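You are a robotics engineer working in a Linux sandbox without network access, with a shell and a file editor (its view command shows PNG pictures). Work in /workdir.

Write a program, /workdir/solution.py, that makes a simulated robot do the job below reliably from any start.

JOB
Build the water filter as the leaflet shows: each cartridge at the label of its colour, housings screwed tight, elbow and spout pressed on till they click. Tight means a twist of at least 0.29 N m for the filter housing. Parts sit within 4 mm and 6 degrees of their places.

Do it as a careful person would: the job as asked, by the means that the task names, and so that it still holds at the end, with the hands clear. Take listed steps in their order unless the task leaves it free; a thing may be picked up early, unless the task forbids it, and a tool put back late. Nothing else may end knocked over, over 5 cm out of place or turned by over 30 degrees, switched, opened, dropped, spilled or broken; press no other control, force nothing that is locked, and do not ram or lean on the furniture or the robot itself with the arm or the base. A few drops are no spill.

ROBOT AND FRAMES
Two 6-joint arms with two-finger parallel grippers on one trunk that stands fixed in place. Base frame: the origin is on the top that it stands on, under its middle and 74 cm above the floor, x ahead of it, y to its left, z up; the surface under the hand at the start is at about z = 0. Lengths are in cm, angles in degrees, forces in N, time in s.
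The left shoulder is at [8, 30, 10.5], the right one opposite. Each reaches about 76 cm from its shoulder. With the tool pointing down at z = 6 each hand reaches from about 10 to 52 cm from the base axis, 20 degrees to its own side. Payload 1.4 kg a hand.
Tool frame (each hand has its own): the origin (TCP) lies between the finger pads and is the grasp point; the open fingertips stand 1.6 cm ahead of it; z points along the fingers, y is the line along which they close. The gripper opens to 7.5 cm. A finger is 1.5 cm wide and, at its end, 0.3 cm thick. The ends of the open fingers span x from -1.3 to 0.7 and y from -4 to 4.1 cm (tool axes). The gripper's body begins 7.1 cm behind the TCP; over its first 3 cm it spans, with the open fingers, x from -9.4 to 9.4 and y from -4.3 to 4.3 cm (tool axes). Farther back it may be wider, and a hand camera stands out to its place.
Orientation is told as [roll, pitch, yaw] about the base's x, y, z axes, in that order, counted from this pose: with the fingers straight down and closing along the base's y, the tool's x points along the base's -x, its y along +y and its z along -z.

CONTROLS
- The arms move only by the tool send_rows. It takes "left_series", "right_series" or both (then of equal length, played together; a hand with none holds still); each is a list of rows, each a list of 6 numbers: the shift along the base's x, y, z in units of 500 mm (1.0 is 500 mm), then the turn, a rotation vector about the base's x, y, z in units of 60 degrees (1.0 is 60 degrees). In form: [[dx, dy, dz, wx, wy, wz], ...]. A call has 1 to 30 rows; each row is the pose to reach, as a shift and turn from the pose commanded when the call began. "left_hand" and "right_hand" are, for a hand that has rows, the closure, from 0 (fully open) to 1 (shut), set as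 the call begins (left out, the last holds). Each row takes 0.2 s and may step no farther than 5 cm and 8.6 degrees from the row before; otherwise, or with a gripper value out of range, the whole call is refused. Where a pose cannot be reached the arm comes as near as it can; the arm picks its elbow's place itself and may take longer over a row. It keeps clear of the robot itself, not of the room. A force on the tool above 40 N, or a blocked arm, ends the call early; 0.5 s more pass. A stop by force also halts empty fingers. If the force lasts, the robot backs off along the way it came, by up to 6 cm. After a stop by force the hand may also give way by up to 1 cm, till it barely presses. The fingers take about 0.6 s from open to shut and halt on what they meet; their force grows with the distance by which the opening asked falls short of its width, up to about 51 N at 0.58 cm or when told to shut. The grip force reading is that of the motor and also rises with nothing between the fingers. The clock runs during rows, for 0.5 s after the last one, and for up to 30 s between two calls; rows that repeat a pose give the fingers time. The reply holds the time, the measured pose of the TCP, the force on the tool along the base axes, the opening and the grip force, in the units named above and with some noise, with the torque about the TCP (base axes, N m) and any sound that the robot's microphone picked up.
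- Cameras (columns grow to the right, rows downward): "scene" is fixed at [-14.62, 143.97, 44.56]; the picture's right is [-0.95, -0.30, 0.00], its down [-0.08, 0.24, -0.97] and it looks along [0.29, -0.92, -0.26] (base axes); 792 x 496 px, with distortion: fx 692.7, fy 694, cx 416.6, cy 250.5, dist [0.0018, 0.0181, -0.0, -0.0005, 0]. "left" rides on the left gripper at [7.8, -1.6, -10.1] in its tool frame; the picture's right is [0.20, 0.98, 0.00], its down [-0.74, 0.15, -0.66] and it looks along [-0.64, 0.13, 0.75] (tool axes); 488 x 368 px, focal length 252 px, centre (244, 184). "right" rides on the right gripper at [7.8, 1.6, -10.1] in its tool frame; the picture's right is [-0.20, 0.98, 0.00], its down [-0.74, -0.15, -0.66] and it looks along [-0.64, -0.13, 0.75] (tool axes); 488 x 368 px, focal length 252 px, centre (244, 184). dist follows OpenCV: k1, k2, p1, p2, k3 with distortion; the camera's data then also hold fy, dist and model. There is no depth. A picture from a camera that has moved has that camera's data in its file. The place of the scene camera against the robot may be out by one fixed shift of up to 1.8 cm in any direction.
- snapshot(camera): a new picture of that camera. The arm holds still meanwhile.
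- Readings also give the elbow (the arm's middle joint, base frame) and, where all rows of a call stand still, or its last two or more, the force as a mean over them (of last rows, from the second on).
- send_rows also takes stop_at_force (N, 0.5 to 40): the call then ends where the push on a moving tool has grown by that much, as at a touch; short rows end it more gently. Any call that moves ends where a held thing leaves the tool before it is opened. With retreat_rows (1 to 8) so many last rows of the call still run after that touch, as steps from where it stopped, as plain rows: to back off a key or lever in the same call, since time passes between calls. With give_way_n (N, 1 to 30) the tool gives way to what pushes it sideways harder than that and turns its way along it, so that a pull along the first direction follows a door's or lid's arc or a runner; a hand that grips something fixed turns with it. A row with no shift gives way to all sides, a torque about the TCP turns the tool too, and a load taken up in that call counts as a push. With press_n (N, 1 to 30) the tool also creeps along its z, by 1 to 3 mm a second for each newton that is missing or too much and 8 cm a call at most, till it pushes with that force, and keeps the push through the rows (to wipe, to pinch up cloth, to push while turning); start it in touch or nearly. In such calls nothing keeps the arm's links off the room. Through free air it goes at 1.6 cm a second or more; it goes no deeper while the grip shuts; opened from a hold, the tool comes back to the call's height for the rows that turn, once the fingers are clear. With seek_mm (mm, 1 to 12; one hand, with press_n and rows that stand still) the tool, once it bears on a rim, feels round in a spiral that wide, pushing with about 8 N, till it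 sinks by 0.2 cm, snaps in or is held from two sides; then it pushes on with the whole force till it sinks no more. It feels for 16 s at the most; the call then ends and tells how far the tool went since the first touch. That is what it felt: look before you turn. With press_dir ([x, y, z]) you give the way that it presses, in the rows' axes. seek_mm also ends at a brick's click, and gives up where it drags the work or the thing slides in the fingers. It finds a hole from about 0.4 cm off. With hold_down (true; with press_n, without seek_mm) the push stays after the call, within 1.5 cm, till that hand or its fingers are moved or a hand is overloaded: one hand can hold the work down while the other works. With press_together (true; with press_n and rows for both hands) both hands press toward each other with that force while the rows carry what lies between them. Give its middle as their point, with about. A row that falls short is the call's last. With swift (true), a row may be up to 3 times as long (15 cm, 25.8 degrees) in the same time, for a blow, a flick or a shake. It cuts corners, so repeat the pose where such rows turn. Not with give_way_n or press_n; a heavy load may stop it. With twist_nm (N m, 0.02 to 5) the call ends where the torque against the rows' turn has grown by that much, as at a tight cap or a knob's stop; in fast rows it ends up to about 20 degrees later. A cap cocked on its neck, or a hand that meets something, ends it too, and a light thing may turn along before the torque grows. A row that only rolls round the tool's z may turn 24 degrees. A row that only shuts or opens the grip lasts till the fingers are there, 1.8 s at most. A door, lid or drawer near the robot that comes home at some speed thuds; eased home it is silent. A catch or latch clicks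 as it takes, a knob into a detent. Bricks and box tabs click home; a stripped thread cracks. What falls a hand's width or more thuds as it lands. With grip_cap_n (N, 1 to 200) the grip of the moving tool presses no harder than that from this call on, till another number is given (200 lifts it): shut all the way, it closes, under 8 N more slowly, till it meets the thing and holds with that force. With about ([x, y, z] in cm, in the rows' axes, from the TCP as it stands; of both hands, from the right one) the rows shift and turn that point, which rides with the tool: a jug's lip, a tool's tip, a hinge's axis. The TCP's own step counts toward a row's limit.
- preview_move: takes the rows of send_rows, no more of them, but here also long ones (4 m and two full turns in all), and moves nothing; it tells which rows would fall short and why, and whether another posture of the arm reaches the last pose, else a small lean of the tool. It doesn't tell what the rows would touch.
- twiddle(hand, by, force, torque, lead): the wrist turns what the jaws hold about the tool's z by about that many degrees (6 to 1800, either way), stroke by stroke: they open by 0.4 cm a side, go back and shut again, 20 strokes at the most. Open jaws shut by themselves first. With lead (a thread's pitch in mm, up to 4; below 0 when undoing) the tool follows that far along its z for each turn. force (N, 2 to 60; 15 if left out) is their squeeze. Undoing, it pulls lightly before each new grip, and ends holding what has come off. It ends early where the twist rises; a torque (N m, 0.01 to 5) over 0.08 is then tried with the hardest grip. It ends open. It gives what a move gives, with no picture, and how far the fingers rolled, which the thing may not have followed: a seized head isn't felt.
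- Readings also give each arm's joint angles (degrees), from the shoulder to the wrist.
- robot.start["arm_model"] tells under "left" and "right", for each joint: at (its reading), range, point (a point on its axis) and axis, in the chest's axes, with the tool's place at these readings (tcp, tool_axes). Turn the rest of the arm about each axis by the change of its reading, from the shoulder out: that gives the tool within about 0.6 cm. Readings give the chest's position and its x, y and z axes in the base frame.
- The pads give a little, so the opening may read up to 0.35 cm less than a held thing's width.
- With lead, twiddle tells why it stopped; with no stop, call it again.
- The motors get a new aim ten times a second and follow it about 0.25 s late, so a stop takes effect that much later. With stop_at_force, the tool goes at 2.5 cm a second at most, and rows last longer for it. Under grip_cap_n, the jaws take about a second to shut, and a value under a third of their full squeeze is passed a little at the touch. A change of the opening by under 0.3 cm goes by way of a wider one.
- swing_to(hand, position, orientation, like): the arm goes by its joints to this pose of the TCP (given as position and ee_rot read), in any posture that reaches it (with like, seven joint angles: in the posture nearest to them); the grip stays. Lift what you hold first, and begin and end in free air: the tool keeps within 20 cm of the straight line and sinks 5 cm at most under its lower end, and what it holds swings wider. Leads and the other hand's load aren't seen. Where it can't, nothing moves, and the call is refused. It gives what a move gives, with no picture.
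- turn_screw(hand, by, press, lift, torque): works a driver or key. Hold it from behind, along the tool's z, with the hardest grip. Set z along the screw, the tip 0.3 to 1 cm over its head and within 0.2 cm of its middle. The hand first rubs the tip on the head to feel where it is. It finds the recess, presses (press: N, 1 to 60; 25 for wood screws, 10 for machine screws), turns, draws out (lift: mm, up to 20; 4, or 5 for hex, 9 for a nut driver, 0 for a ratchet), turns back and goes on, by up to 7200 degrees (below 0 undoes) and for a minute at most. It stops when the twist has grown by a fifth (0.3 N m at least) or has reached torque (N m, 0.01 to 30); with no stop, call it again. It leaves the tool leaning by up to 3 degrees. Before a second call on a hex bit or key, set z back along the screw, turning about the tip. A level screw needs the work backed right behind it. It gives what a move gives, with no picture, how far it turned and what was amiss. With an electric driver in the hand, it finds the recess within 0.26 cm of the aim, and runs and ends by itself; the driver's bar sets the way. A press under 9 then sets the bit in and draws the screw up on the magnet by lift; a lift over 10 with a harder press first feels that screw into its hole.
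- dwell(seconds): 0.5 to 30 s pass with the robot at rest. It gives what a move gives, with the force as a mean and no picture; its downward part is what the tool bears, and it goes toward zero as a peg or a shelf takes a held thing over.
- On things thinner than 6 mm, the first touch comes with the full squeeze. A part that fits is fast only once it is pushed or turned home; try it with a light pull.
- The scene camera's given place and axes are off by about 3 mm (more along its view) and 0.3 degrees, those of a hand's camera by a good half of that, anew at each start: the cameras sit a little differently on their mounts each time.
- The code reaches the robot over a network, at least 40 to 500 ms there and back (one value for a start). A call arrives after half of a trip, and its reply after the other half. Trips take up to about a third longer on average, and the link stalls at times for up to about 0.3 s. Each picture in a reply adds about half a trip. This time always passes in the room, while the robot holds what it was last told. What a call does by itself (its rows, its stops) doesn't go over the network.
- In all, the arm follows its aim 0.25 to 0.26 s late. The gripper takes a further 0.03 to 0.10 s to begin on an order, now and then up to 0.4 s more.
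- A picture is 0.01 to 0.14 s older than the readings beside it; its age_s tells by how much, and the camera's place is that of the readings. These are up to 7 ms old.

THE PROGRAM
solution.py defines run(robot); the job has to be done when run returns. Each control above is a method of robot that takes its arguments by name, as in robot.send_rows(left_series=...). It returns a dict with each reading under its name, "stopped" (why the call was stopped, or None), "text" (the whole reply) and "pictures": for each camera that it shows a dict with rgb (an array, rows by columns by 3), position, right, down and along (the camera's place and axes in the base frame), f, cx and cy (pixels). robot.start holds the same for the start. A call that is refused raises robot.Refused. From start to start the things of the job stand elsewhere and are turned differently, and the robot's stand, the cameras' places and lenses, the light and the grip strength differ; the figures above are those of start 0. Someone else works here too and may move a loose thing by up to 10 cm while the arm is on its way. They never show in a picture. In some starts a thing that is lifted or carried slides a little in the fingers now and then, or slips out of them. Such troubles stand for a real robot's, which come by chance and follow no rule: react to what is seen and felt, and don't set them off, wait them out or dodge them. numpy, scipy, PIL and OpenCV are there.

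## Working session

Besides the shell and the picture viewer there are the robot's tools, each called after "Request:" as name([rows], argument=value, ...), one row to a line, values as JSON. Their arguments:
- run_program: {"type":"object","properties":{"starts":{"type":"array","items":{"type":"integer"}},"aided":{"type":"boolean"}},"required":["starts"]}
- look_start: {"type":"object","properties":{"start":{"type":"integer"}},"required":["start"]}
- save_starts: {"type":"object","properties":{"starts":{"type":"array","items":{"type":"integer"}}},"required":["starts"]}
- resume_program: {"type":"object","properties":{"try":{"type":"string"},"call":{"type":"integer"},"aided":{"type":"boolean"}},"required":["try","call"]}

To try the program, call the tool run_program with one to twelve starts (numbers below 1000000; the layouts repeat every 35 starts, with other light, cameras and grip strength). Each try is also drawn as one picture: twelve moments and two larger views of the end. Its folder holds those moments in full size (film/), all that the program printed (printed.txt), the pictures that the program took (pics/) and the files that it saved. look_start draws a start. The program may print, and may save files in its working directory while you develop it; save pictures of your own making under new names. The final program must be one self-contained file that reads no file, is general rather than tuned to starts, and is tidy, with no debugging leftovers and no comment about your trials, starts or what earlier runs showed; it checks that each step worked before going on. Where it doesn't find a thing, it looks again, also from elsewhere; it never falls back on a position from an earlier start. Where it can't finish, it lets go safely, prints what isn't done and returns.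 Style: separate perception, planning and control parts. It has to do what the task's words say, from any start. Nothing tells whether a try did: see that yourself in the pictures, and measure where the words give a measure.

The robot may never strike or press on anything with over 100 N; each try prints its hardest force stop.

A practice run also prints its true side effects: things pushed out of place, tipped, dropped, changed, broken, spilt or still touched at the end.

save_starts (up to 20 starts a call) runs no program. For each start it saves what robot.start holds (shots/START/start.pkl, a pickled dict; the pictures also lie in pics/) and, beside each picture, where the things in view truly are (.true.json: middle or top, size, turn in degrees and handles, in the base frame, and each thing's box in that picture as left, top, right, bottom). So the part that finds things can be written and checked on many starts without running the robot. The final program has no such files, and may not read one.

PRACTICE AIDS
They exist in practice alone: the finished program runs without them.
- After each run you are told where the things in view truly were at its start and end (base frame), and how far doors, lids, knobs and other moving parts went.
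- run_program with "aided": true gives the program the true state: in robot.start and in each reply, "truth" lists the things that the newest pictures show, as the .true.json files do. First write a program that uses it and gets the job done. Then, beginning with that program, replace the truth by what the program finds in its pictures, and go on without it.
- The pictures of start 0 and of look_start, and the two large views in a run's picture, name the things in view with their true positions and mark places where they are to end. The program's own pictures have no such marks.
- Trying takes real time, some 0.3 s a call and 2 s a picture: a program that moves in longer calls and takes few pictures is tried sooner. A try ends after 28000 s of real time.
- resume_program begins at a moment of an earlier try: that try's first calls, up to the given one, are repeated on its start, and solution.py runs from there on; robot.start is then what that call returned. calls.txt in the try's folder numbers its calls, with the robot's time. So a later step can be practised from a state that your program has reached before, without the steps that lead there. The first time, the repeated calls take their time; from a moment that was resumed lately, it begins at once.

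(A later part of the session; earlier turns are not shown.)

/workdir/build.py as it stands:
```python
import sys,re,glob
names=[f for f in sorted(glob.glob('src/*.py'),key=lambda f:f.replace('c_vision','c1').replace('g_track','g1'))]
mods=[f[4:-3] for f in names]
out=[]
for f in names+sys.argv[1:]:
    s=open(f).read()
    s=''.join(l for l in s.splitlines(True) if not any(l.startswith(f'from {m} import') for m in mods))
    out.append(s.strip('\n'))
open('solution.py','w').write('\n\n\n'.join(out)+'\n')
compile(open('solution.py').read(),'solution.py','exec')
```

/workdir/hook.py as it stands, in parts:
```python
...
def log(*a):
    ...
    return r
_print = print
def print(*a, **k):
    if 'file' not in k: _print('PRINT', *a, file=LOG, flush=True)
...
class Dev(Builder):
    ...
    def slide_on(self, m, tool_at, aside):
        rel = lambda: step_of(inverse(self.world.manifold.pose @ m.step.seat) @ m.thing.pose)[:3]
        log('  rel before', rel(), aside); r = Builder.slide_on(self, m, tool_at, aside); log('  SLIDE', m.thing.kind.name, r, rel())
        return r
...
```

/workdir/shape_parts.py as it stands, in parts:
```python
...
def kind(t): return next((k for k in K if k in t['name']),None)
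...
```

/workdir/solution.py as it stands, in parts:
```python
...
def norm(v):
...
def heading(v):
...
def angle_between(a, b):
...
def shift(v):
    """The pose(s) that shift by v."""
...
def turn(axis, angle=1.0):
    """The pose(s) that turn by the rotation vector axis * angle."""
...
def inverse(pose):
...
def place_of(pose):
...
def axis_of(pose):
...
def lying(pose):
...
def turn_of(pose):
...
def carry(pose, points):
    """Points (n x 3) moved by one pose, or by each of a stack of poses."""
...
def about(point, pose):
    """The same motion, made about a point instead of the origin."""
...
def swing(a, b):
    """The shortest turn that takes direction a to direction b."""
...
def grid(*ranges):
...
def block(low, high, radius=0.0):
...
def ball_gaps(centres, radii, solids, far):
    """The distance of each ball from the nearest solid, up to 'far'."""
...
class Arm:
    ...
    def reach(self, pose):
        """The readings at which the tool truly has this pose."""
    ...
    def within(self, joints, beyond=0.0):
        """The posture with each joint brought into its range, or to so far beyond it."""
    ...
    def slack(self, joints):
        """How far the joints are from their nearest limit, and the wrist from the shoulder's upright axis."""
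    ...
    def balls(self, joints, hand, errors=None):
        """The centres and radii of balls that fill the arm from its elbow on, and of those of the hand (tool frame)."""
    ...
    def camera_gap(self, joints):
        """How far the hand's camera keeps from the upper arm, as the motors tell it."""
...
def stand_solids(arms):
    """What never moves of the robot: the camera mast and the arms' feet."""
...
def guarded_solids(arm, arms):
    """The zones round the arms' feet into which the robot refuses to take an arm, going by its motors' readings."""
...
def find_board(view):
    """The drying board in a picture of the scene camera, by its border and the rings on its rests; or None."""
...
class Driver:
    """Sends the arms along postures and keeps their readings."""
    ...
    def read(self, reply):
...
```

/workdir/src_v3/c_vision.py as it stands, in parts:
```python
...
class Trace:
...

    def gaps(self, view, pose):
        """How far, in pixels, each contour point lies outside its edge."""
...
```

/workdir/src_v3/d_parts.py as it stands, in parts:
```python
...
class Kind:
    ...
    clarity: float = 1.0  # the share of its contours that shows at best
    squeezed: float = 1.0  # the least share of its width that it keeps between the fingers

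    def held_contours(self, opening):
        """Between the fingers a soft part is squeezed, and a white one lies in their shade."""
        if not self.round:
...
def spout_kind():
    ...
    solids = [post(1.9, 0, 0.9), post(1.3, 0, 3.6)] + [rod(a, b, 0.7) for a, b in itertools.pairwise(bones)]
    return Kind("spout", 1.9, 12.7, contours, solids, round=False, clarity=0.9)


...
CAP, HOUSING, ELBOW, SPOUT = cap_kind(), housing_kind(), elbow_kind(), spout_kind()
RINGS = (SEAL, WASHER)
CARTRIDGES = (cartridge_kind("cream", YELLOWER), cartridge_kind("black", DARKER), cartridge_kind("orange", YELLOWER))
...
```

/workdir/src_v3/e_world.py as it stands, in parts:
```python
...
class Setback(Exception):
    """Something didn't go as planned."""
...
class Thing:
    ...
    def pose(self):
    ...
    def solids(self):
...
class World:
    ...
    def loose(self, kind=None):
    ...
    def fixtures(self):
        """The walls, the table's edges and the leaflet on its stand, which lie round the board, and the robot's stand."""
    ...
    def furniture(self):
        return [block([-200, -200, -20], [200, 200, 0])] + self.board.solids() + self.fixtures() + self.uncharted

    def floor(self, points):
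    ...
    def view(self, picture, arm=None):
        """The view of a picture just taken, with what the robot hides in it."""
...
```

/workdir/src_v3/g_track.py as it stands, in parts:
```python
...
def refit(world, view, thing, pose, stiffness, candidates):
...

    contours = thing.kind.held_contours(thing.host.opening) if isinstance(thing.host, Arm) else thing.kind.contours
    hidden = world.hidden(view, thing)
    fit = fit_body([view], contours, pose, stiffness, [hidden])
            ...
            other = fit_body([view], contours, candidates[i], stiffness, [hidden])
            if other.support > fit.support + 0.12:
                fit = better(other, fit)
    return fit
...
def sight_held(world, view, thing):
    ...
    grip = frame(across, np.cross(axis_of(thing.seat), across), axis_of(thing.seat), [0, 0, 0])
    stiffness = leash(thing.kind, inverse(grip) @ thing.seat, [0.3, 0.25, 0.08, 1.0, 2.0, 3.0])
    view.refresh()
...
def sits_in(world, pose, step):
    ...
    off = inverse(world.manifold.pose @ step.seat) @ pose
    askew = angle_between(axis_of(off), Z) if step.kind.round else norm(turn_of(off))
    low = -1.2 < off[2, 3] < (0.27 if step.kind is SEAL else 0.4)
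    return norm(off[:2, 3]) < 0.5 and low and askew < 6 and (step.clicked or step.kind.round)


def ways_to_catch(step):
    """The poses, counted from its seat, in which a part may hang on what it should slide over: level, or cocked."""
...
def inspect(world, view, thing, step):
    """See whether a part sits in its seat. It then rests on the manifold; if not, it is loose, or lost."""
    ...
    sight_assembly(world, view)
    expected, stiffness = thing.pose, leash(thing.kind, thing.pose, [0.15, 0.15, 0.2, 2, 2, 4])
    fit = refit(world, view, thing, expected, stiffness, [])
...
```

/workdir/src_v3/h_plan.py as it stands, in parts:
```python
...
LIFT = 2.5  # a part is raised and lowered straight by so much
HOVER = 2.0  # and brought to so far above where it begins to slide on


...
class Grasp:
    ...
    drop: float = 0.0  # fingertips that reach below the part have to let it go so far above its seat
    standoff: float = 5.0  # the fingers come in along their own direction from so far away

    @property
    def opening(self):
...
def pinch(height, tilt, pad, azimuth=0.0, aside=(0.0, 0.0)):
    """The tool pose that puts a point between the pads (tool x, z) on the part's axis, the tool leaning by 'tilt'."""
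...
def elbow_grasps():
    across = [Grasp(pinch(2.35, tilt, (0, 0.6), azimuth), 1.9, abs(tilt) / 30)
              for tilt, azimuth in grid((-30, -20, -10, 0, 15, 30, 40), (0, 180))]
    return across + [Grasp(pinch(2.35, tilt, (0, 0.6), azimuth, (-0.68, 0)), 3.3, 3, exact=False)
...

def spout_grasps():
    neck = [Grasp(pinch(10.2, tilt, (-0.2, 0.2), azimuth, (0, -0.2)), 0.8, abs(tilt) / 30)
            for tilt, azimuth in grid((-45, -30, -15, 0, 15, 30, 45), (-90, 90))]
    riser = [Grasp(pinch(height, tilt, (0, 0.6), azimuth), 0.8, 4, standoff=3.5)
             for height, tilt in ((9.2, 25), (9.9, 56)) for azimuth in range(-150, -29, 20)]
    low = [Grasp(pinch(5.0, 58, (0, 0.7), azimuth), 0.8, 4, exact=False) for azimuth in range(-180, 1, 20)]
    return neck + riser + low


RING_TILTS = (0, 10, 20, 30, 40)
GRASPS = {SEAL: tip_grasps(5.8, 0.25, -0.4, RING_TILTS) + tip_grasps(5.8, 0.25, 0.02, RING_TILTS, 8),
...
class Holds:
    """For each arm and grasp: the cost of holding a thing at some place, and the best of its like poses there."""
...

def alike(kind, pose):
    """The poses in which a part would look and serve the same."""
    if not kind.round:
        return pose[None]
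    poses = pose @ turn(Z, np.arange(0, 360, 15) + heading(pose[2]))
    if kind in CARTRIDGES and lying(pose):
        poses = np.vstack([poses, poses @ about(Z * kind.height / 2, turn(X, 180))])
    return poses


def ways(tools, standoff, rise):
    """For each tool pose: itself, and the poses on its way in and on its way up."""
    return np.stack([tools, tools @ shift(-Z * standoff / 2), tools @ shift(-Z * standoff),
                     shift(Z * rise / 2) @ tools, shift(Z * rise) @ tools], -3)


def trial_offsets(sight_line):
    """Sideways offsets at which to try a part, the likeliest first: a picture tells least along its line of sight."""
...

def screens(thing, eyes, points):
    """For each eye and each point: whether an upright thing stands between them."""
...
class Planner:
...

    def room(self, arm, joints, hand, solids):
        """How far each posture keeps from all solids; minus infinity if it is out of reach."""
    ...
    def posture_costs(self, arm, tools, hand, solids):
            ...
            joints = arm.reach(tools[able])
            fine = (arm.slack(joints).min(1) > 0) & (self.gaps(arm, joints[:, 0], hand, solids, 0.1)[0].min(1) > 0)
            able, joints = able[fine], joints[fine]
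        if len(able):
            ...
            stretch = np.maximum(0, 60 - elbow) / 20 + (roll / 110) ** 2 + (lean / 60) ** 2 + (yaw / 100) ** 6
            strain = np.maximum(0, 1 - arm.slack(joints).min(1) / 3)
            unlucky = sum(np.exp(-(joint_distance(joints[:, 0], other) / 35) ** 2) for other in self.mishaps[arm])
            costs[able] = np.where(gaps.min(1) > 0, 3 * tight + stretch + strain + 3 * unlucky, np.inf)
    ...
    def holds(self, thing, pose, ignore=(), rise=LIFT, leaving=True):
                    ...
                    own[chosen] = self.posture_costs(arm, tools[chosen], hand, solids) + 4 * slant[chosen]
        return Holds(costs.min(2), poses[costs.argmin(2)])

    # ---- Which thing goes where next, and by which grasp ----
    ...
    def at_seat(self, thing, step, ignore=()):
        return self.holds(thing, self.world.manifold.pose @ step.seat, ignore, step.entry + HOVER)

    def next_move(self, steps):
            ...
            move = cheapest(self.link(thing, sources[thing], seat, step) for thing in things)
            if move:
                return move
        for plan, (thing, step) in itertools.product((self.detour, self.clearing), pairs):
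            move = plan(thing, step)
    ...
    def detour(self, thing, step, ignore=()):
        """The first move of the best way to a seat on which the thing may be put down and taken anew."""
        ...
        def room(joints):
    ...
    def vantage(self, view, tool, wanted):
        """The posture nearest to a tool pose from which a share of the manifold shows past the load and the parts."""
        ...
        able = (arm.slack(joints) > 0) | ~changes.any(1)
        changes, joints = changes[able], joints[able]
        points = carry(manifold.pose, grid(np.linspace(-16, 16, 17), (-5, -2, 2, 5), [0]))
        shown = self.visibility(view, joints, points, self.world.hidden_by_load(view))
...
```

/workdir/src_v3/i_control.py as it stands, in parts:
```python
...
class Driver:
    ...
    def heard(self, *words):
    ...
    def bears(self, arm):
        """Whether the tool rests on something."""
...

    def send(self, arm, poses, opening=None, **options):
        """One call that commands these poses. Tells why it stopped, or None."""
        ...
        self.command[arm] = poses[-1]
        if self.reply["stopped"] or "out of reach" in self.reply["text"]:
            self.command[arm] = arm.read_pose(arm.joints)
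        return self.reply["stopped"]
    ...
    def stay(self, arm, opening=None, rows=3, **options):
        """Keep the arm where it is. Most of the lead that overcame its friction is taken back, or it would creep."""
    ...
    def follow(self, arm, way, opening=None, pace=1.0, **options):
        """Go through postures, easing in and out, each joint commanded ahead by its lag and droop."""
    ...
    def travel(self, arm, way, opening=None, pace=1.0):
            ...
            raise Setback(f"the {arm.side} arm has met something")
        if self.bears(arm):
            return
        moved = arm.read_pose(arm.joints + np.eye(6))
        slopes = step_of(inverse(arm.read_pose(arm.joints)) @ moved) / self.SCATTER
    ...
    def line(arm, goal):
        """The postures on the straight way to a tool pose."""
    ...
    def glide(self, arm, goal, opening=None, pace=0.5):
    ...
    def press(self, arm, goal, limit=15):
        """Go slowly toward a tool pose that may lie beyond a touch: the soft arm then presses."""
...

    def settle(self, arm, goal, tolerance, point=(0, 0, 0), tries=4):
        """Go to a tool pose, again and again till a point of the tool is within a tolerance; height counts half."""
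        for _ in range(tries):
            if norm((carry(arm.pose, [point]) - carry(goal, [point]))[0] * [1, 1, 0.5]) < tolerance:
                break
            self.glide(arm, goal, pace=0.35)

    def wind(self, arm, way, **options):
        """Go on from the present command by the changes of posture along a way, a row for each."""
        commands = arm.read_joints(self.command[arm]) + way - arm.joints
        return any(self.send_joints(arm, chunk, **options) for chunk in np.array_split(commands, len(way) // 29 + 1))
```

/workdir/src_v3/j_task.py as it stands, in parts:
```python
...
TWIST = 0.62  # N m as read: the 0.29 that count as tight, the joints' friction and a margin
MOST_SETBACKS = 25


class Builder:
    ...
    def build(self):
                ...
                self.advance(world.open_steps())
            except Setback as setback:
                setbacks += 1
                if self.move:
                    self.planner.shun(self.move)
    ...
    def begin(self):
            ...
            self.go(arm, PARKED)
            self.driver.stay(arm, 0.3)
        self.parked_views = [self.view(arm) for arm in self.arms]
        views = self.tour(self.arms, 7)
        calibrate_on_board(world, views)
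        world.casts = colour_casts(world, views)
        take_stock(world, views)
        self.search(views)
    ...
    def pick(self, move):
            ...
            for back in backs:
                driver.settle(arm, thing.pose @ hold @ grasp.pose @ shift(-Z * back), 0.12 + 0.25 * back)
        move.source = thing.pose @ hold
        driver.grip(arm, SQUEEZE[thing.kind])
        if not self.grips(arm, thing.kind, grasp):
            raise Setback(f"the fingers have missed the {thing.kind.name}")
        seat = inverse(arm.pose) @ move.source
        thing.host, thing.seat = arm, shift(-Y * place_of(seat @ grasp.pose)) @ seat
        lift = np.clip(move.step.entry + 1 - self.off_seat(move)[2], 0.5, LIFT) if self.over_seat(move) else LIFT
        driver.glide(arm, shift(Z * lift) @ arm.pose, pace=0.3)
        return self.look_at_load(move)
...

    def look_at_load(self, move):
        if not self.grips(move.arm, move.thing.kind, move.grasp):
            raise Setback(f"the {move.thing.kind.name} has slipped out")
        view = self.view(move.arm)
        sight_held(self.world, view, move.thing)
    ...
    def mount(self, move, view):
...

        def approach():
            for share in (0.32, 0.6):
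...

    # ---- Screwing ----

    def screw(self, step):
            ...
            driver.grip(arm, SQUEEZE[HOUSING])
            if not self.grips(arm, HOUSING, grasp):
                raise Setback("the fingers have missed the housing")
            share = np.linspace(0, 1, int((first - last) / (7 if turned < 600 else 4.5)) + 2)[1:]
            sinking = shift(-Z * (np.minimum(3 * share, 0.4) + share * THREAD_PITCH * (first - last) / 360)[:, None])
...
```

```bash
cd /workdir && cat > q.py <<'EOF'
from sub import *
f='src/h_plan.py'
sub(f,'''HOVER = 2.0  # and brought to so far above where it begins to slide on
''','''HOVERS = (2.0, 1.6, 1.2)  # and brought to so far above where it begins to slide on, as high as the arm can
''',
'''    standoff: float = 5.0  # the fingers come in along their own direction from so far away
''','''    standoff: float = 5.0  # the fingers come in along their own direction from so far away
    flat: bool = False  # the pads turn the part till its x lies along their closing line
''',
'''    across = [Grasp(pinch(2.35, tilt, (0, 0.6), azimuth), 1.9, abs(tilt) / 30)
''','''    across = [Grasp(pinch(2.35, tilt, (0, 0.6), azimuth), 1.9, abs(tilt) / 30 + 3 * (tilt > 20))
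''')
cut(f,'def spout_grasps','RING_TILTS =','''def spout_grasps():
    neck = [Grasp(pinch(10.2, tilt, (-0.2, 0.2), azimuth, (0, -0.2)), 0.8, abs(tilt) / 30, standoff=3.5, flat=True)
            for tilt, azimuth in grid(range(-40, 46, 10), (-90, 90))]
    riser = [Grasp(pinch(7.8, 58, (0, 0.7), azimuth), 0.8, 8, standoff=3.5) for azimuth in range(-150, -29, 20)]
    low = [Grasp(pinch(height, tilt, (0, 0.7), np.sign(tilt) * azimuth), 0.8, 4, exact=False)
           for height, tilt, azimuth in grid((5.0, 7.5), (58, 72, -50), range(-180, 1, 30))]
    return neck + riser + low


''')
cut(f,'def alike','def ways','''def alike(kind, pose):
    """The poses in which a part would look and serve the same. The fingers can also right a tall one that leans."""
    if not kind.round:
        return pose[None]
    poses = pose @ turn(Z, np.arange(0, 360, 15) + heading(pose[2]))
    if kind in CARTRIDGES and lying(pose):
        return np.vstack([poses, poses @ about(Z * kind.height / 2, turn(X, 180))])
    if kind.may_lie and 8 < angle_between(axis_of(pose), Z) < 30:
        righting = turn(X, -np.degrees(np.arctan2(poses[:, 2, 1], poses[:, 2, 2])))
        return np.vstack([poses, poses @ about(Z * (kind.height - 1.5), righting)])
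    return poses


''')
cut(f,'def trial_offsets','def screens','''def next_aim(sight_line, catches):
    """Where beside its seat to aim a part next, given each earlier aim and the place at which the part then caught.

    A picture tells least along its line of sight; the height of the catches tells how far it has erred there.
    """
    if not catches:
        return np.zeros(2)
    aims, places = map(np.array, zip(*catches))
    slope, height = norm(sight_line[:2]) / max(sight_line[2], 1.0), np.median(places[:, 2])
    centre = [height * slope / (1 + (0.35 * slope) ** 2) * (abs(height) < 0.8), 0]
    offsets = grid(np.linspace(-1.2, 1.2, 61), np.linspace(-0.8, 0.8, 41))
    chances = (1 + norm(offsets / [np.clip(0.15 * slope, 0.13, 0.3), 0.09]) ** 2 / 2) ** -2
    spots = (offsets + centre) @ turn(Z, heading(sight_line))[:2, :2].T
    chances *= np.prod(1 - 0.95 * np.exp(-(norm(spots[:, None] - places[:, :2]) / 0.15) ** 4), 1)
    likeliest = spots[cv2.GaussianBlur(chances.reshape(61, 41), (0, 0), 2).argmax()]
    return likeliest - np.clip(np.sum(places[:, :2] - aims, 0) / (len(aims) + 1), -0.25, 0.25)


''')
cut(f,'    def gaps(self','    def room(','''    def guard_gaps(self, arm, joints, hand, far=3.0):
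        """For each posture and each ball of the arm: its distance from where the robot would refuse to go."""
        gaps = ball_gaps(*arm.balls(joints, hand, 0 * arm.errors), guarded_solids(arm, self.world.arms), far)
        gaps[:, 0] = arm.camera_gap(joints)
        return gaps

    def gaps(self, arm, joints, hand, solids, far=3.0):
        """For each posture and each ball of the arm: its distance from the nearest solid or guarded zone."""
        centres, radii = arm.balls(joints, hand)
        return np.minimum(ball_gaps(centres, radii, solids, far), self.guard_gaps(arm, joints, hand, far)), radii

''')
sub(f,'''            fine = (arm.slack(joints).min(1) > 0) & (self.gaps(arm, joints[:, 0], hand, solids, 0.1)[0].min(1) > 0)
''','''            fine = (arm.slack(joints).min(1) > -2.5) & (self.gaps(arm, joints[:, 0], hand, solids, 0.1)[0].min(1) > 0)
''',
'''            strain = np.maximum(0, 1 - arm.slack(joints).min(1) / 3)
''','''            strain = np.interp(arm.slack(joints).min(1), [-2.5, 0, 3], [4, 1, 0])
            strain += np.interp(self.guard_gaps(arm, joints[:, 0], hand).min(1), [0, 1.2], [8, 0])
''',
'''        return Holds(costs.min(2), poses[costs.argmin(2)])
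''','''        costs += 17 * norm(np.cross(axis_of(poses), axis_of(pose)))
        return Holds(costs.min(2), poses[costs.argmin(2)])
''',
'step.entry + HOVER)','step.entry + HOVERS[-1])',
'''        changes, joints = changes[able], joints[able]
        points = carry(manifold''','''        changes, joints = changes[able], arm.within(joints[able], 1.2)
        points = carry(manifold''')

f='src/i_control.py'
sub(f,'''        if self.reply["stopped"] or "out of reach" in self.reply["text"]:
''','''        if self.reply["stopped"] or self.fell_short():
''','''    def send(self, arm, poses''','''    def fell_short(self):
        return "out of reach" in self.reply["text"]

    def send(self, arm, poses''',
'''        if self.bears(arm):
            return
''','''        if self.bears(arm) or self.fell_short():
            return
''')
cut(f,'    def settle','    def wind','''    def settle(self, arm, goal, tolerance, point=(0, 0, 0), tries=4):
        """Go to a tool pose till a point of the tool is within a tolerance (height counts half). Gives the miss."""
        def miss():
            return norm((carry(arm.pose, [point]) - carry(goal, [point]))[0] * [1, 1, 0.5])

        for _ in range(tries):
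            if miss() > tolerance:
                self.glide(arm, goal, pace=0.35)
        return miss()

''')

f='src/j_task.py'
sub(f,'''                driver.settle(arm, thing.pose @ hold @ grasp.pose @ shift(-Z * back), 0.12 + 0.25 * back)
''','''                tolerance = 0.12 + 0.25 * back
                if driver.settle(arm, thing.pose @ hold @ grasp.pose @ shift(-Z * back), tolerance) > tolerance + 0.5:
                    raise Setback(f"the hand doesn't get to the {thing.kind.name}")
''',
'''        seat = inverse(arm.pose) @ move.source
''','''        seat = inverse(arm.pose) @ move.source
        if grasp.flat:
            seat = swing(seat[:3, 0], grasp.pose[0, :3]) @ seat
''',
'''    def look_at_load(self, move):
        if not self.grips(move.arm, move.thing.kind, move.grasp):
            raise Setback(f"the {move.thing.kind.name} has slipped out")
''','''    def check_grip(self, move):
        if not self.grips(move.arm, move.thing.kind, move.grasp):
            raise Setback(f"the {move.thing.kind.name} isn't in the fingers")

    def look_at_load(self, move):
        self.check_grip(move)
''',
'''        if not self.grips(arm, thing.kind, grasp):
            raise Setback(f"the fingers have missed the {thing.kind.name}")
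''','''        self.check_grip(move)
''',
'''            if not self.grips(arm, HOUSING, grasp):
                raise Setback("the fingers have missed the housing")
''','''            self.check_grip(self.move)
''',
'''            self.driver.stay(arm, 0.3)
''','''            self.driver.stay(arm, 0.3)
        for arm in (None, None, *self.arms):
            world.board = world.board or find_board(self.view(arm))
        if not world.board:
            raise Setback("the drying board isn't seen")
''',
'''    except Setback as setback:
        print(f"Giving up: {setback}.")
''','''    except Exception as trouble:
        print(f"Giving up: {trouble}.")
''')
cut(f,'        def approach():','    # ---- Screwing','''        def hover():
            tools = [tool_at(step.entry + above) for above in HOVERS]
            return next((tool for tool in tools if arm.slack(arm.reach(tool)) > -1), tools[-1])

        def approach():
            for share in (0.32, 0.6):
                self.go(arm, self.planner.vantage(view, hover(), share))
                if look():
                    break
            else:
                world.lost_at = world.manifold.middle
                raise Setback("the manifold isn't where it was")
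            if norm(place_of(hover() - arm.pose)) > 2:
                self.go(arm, driver.line(arm, hover())[-1])
                look()

        def line_up():
            if not (thing.kind in RINGS and self.over_seat(move)):
                approach()
            for above in (0.9, 0.35):
                driver.settle(arm, tool_at(step.entry + above), 0.15, place_of(thing.seat))
                look()

        driver.sounds.clear()
        catches = []
        for tried in range(MOST_CATCHES):
            if tried % 9 == 0:
                line_up()
            sight_line = place_of(arm.pose @ arm.mount - thing.pose) @ world.manifold.pose[:3, :3]
            aside = next_aim(sight_line, catches)
            caught_at = self.slide_on(move, tool_at, aside)
            if caught_at is None:
                break
            catches.append((aside, caught_at - Z * step.entry))
        else:
            raise Setback(f"the {thing.kind.name} doesn't go on")
        inspect(world, self.let_go(move), thing, step)
        if not step.part:
            raise Setback(f"the {thing.kind.name} doesn't sit right")

    def slide_on(self, move, tool_at, aside):
        """Lower the part till it is home. If it catches, lift it clear again and tell where it caught."""
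        thing, arm, step, driver = move.thing, move.arm, move.step, self.driver
        ring = thing.kind in RINGS

        def press_to(level, limit=15):
            driver.press(arm, tool_at(level, aside), limit)
            self.check_grip(move)

        def sinks_to(level):
            if self.off_seat(move)[2] > level + 0.25:
                press_to(level)
                if ring:
                    self.look_at_load(move)
            tipped = ring and angle_between(axis_of(thing.pose), axis_of(self.world.manifold.pose)) > 6
            return self.off_seat(move)[2] < level + 0.42 and not tipped

        def clicks():
            for depth in (0.8, 1.6, 2.6, 3.6, 4.6):
                if not driver.heard("snap", "click"):
                    press_to(-depth, 25)
            step.clicked = driver.heard("snap", "click")
            driver.follow(arm, driver.line(arm, shift(Z * 0.05) @ arm.pose))
            return step.clicked

        if any(aside):
            driver.settle(arm, tool_at(step.entry + 0.3, aside), 0.13, place_of(thing.seat), 2)
        press_to(step.entry - 0.3)
        if sinks_to(step.entry - 0.9) and sinks_to(1.2):
            driver.press(arm, tool_at(move.grasp.drop or -0.25, aside))
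            height = self.off_seat(move)[2]
            if ring or (height < 0.42 if thing.kind.round else height < 0.75 and clicks()):
                return None
        caught_at = self.off_seat(move)
        driver.glide(arm, shift(Z * max(0.6, step.entry + 0.6 + 0.5 * ring - caught_at[2])) @ arm.pose, pace=0.3)
        self.look_at_load(move)
        return caught_at

''')
sub(f,'MOST_SETBACKS = 25\n','MOST_SETBACKS, MOST_CATCHES = 25, 36\n')

f='src/e_world.py'
sub(f,'''        return [block([-200, -200, -20], [200, 200, 0])] + self.board.solids() + self.fixtures() + self.uncharted
''','''        known = self.board.solids() + self.fixtures() if self.board else stand_solids(self.arms)
        return [block([-200, -200, -20], [200, 200, 0])] + known + self.uncharted
''')
f='src/d_parts.py'
sub(f,'''keeps between the fingers

''','''keeps between the fingers
    play: tuple = (0.3, 0.25, 0.08, 1.0, 2.0, 3.0)  # by how much it may shift and turn there from picture to picture

''','''    return Kind("spout", 1.9, 12.7, contours, solids, round=False, clarity=0.9)
''','''    return Kind("spout", 1.9, 12.7, contours, solids, round=False, clarity=0.9, play=(0.4, 0.25, 0.02, 1.0, 3.0, 0.2))
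''')
f='src/g_track.py'
sub(f,'[0.3, 0.25, 0.08, 1.0, 2.0, 3.0])','thing.kind.play)',
'''    contours = thing.kind.held_contours(thing.host.opening) if isinstance(thing.host, Arm) else thing.kind.contours
''','''    held = isinstance(thing.host, Arm)
    contours = thing.kind.held_contours(thing.host.opening) if held else thing.kind.contours
''','''            if other.support > fit.support + 0.12:
''','''            if other.support > max(fit.support + 0.12, 0.65 * thing.kind.clarity * held):
''','[0.15, 0.15, 0.2, 2, 2, 4])','[0.15, 0.15, 0.2, 2, 2, 2.5])',
'''    askew = angle_between(axis_of(off), Z) if step.kind.round else norm(turn_of(off))
''','''    straight = angle_between(axis_of(off), Z) < 6 if step.kind.round else norm(turn_of(off)) < 7.5
''','low and askew < 6 and','low and straight and')
sub('hook.py',"log('  SLIDE', m.thing.kind.name, r, rel())","log('  SLIDE', m.thing.kind.name, r is None, rel() if r is None else r)")
EOF
python q.py && grep -n "def tether" -A8 src/c_vision.py && grep -n "HOVER\b" -r src *.py | grep -v "^solution.py" | head; (./tp 2 13 5 22 20 24 16 51 86 121 30 65)
```

```text
275:def tether(pose, spread):
276-    """The stiffness that keeps a body within 'spread' of a pose: three shifts and three turns of its parent frame."""
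277-    axes = np.kron(np.eye(2), pose[:3, :3])
278-    return axes.T @ np.diag(np.asarray(spread, float) ** -2) @ axes
279-
280-
281-def fit_body(views, contours, pose, stiffness, hidden=None, start=None, reaches=(6, 4, 3, 2, 2)):
282-    """Move a body, which is tethered to 'pose', till its contours lie on the edges of the views."""
283-    hidden = hidden or [None] * len(views)
q.py:3:sub(f,'''HOVER = 2.0  # and brought to so far above where it begins to slide on
q.py:79:'step.entry + HOVER)','step.entry + HOVERS[-1])',
2 7s Cc:l-60/6>32,44 el:l-0/1>16,-2
5 8s Cb:l-60/6>32,44 el:l15/1>30,-12 sp:r-20/3>30,-12
13 5s 
16 5s Co:l-10/12>26,52
20 9s ho:r45/3>36,-20 el:l-0/1>14,8 sp:r58/6>16,-2
22 8s ca:r36/6>26,-8 el:l15/1>30,-12 sp:r40/3>30,-12
24 8s Cb:l-60/6>32,44 el:l-0/1>32,44 sp:l30/2>30,-12
30 7s ho:r45/15 NOROUTEho
51 5s Co:l-20/20>26,52
65 8s ho:r45/14 NOROUTEho el:l-0/1>16,-4
86 5s Co:l-10/11>26,52
121 7s Co:l-40/18>32,44 sp:r10/2>36,-32
```

```bash
cd /workdir && grep -n "MOVE housing" runs/018_start30*/log.txt runs/018_start4*/log.txt; cat > q.py <<'EOF'
from tplan import *
W=mkworld(30); P=Planner(W)
for th in W.loose(HOUSING): print(th.middle, axis_of(th.pose))
print(place_of(W.easel.pose))
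import st
B=st.state([d for d in __import__('glob').glob('runs/018_start30*')][0], None) if 0 else None
EOF
python q.py; cat st.py; ls runs/018_start30*/ | head -40
```

```text
runs/018_start30/log.txt:540:MOVE housing left tilt 35 cost 2.4 [44.  -8.9  6.4] -> [30.87 25.63  5.19] station 1
runs/018_start30/log.txt:659:MOVE housing left tilt 45 cost 2.6 [ 39.07 -19.17   6.4 ] -> [30.28 17.3   5.1 ] station 2
runs/018_start30/log.txt:782:MOVE housing right tilt -60 cost 8.1 [ 13.79 -15.01   2.76] -> [16. -6.  0.] None
runs/018_start30/log.txt:807:MOVE housing left tilt 35 cost 2.2 [16.32 -6.22  5.78] -> [29.8   8.99  5.08] station 3
runs/018_start4/log.txt:575:MOVE housing left tilt 35 cost 2.1 [ 28.73 -17.18   6.41] -> [24.11 27.11  5.15] station 1
runs/018_start4/log.txt:697:MOVE housing left tilt 35 cost 2.2 [ 17.65 -19.7    6.42] -> [24.09 18.77  5.15] station 2
runs/018_start4/log.txt:818:MOVE housing right tilt 120 cost 5.5 [ 54.96 -13.7    2.81] -> [29.07 -9.11  3.53] None
runs/018_start4/log.txt:844:MOVE housing right tilt 45 cost 3.6 [ 31.7  -14.21   3.64] -> [24.1  10.39  5.11] station 3
[ 13.8 -15.    2.8] [-0.99  0.16  0.  ]
[ 39.1 -19.1   6.4] [0. 0. 1.]
[44.  -8.8  6.4] [0. 0. 1.]
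[54. 16.  0.]
import sys,os,pickle
os.chdir('/tmp'); sys.path.insert(0,'/workdir')
src=open('/workdir/solution.py').read()
exec(src); os.chdir('/workdir'); TAP=None
from rep import load
import glob
def state(d,n=None):
    fs=sorted(glob.glob(f'runs/{d}/state_*.pkl'),key=lambda f:int(f.split('_')[-1][:-4]))
    f=fs[0] if n is None else [f for f in fs if int(f.split('_')[-1][:-4])<=n][-1]
    return Un(open(f,'rb')).load()
print=_print
if __name__=='__main__':
    B=state(sys.argv[1],int(sys.argv[2]) if len(sys.argv)>2 else None); W=B.world
    print('board',place_of(W.board.pose),'easel',step_of(W.easel.seat))
    for t in W.things: print(t.kind.name,t.middle,f'yaw {heading(t.pose[:,0]):.0f} tilt {angle_between(axis_of(t.pose),Z):.0f}',end='; ')
    print()
calls.txt
film
film.png
log.txt
ov
pics
printed.txt
replies.pkl
solution.py
state_115.pkl
state_139.pkl
state_162.pkl
state_185.pkl
state_207.pkl
state_229.pkl
state_253.pkl
state_277.pkl
state_299.pkl
state_323.pkl
state_350.pkl
state_38.pkl
state_397.pkl
state_425.pkl
state_472.pkl
state_489.pkl
state_517.pkl
state_564.pkl
state_581.pkl
state_607.pkl
state_632.pkl
state_65.pkl
state_89.pkl
```

```bash
cd /workdir && cat > q.py <<'EOF'
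from sub import *
sub('src/h_plan.py','''            if move:
                return move
        for plan''','''            if move:
                return move.cost > 8 and self.detour(move.thing, step) or move
        for plan''')
EOF
python q.py; cat > q.py <<'EOF'
from dev import *
np.set_printoptions(precision=2,suppress=True,linewidth=200)
for sl in ([10,0,12],[12,0,4]):
    c=[]
    for i in range(24):
        a=next_aim(np.array(sl,float),c); c.append((a,np.append(a,0)))
    print(np.array([a for a,_ in c]).T)
rng=np.random.default_rng(0)
for err in (0,0.1,0.2,0.3,0.45):
    N=[]
    for k in range(60):
        th=rng.uniform(0,6.3); h=err*np.array([np.cos(th),.6*np.sin(th)]); c=[]
        for i in range(36):
            a=next_aim(np.array([10,0,9.]),c); p=a+rng.normal(0,.07,2)
            if norm(p+rng.normal(0,.04,2)-h)<.13: break
            c.append((a,np.append(p,rng.normal(0,.1))))
        N.append(i)
    print(err,np.mean(N),np.max(N))
EOF
python q.py; ./tp 30 65 16 51 0 14 4 10
```

```text
[[ 0.    0.16 -0.16  0.    0.   -0.32  0.32  0.2  -0.2   0.2  -0.2  -0.44  0.44 -0.44  0.44  0.    0.    0.   -0.6   0.6  -0.28 -0.28  0.28  0.28]
 [ 0.    0.    0.    0.16 -0.16  0.    0.   -0.2   0.2   0.2  -0.2  -0.16 -0.16  0.16  0.16  0.32 -0.32  0.    0.    0.    0.36 -0.36  0.36 -0.36]]
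[[ 0.    0.24 -0.24  0.44 -0.44 -0.08  0.08  0.16 -0.16 -0.64  0.64 -0.32  0.32  0.4  -0.4  -0.84  0.84 -0.56  0.56 -0.04  0.64 -0.64  0.04 -1.08]
 [ 0.    0.    0.    0.    0.   -0.08  0.12 -0.12  0.16  0.    0.   -0.16  0.16 -0.16  0.16  0.    0.   -0.16  0.16 -0.24 -0.2   0.2   0.28  0.  ]]
0 0.8166666666666667 7
0.1 2.15 35
0.2 2.8666666666666667 34
0.3 5.65 35
0.45 11.916666666666666 35
0 9s Cb:l-60/6>30,48 ca:r18/3>16,6 el:l-0/4>16,2 sp:r20/1>16,-2
4 7s ho:r120/5>29,-13L el:l15/1>34,44
10 8s Cb:l60/6>42,36 Cc:l57/9 el:l15/1>38,26
14 7s Co:l-0/6>14,8 sp:r58/5>34,-22
16 5s Co:l-10/12>26,52
30 5s ho:r-60/8>16,-6
51 5s Co:l-20/20>26,52
65 7s ho:r-60/8>16,-6 el:l-0/1>16,-4
```

```bash
cd /workdir && cat > q.py <<'EOF'
from dev import *
import inspect as I, h_plan
src=__import__('inspect').getsource(h_plan.next_aim)
for ko in ("0.95 * np.exp(-(norm(spots[:, None] - places[:, :2]) / 0.15) ** 4)","0.85 * np.exp(-(norm(spots[:, None] - places[:, :2]) / 0.14) ** 4)","0.9 * np.exp(-(norm(spots[:, None] - places[:, :2]) / 0.13) ** 3)","0.75 * np.exp(-(norm(spots[:, None] - places[:, :2]) / 0.14) ** 4)"):
    G=dict(vars(h_plan)); OFF=grid(np.linspace(-1.2, 1.2, 61), np.linspace(-0.8, 0.8, 41)); G['grid']=lambda *a:OFF
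    exec(src.replace("0.95 * np.exp(-(norm(spots[:, None] - places[:, :2]) / 0.15) ** 4)",ko),G); na=G['next_aim']
    rng=np.random.default_rng(0); o=[]
    for err in (0,0.1,0.2,0.3,0.45):
        N=[]
        for k in range(100):
            th=rng.uniform(0,6.3); h=err*np.array([np.cos(th),.6*np.sin(th)]); c=[]
            for i in range(37):
                a=na(np.array([10,0,9.]),c); p=a+rng.normal(0,.07,2)
                if norm(p+rng.normal(0,.04,2)-h)<.13: break
                c.append((a,np.append(p,rng.normal(0,.1))))
            N.append(i)
        o.append(f'{err}: {np.mean(N):.1f}/{np.sum(np.array(N)==36)}')
    print(ko[:4],ko[-12:],o)
EOF
python q.py
```

```text
0.95  0.15) ** 4) ['0: 0.9/0', '0.1: 2.1/1', '0.2: 3.1/0', '0.3: 5.0/1', '0.45: 11.5/5']
0.85  0.14) ** 4) ['0: 0.6/0', '0.1: 1.2/0', '0.2: 2.4/0', '0.3: 6.0/1', '0.45: 12.7/3']
0.9   0.13) ** 3) ['0: 0.6/0', '0.1: 1.1/0', '0.2: 3.2/1', '0.3: 5.8/1', '0.45: 15.2/2']
0.75  0.14) ** 4) ['0: 0.6/0', '0.1: 0.9/0', '0.2: 2.9/0', '0.3: 6.2/0', '0.45: 15.5/5']
```

```bash
cd /workdir && python - <<'EOF'
from sub import *
sub('src/h_plan.py',"0.95 * np.exp(-(norm(spots[:, None] - places[:, :2]) / 0.15) ** 4)","0.85 * np.exp(-(norm(spots[:, None] - places[:, :2]) / 0.14) ** 4)")
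sub('hook.py','''_print = print
''','''_settle = Driver.settle
def settle_(self, arm, goal, tol, *a, **k):
    r = _settle(self, arm, goal, tol, *a, **k)
    if r > tol + .1: log(f'   SETTLE miss {r:.2f} tol {tol:.2f}')
    return r
Driver.settle = settle_
_print = print
''')
EOF
python build.py truthlib.py hook.py && python -c "import ast;ast.parse(open('solution.py').read())" && python -m pyflakes solution.py 2>/dev/null | head; df -h /workdir | tail -1; du -sh runs
```

```text
/dev/vda        252G  8.2G   73G  11% /
6.4G	runs
```

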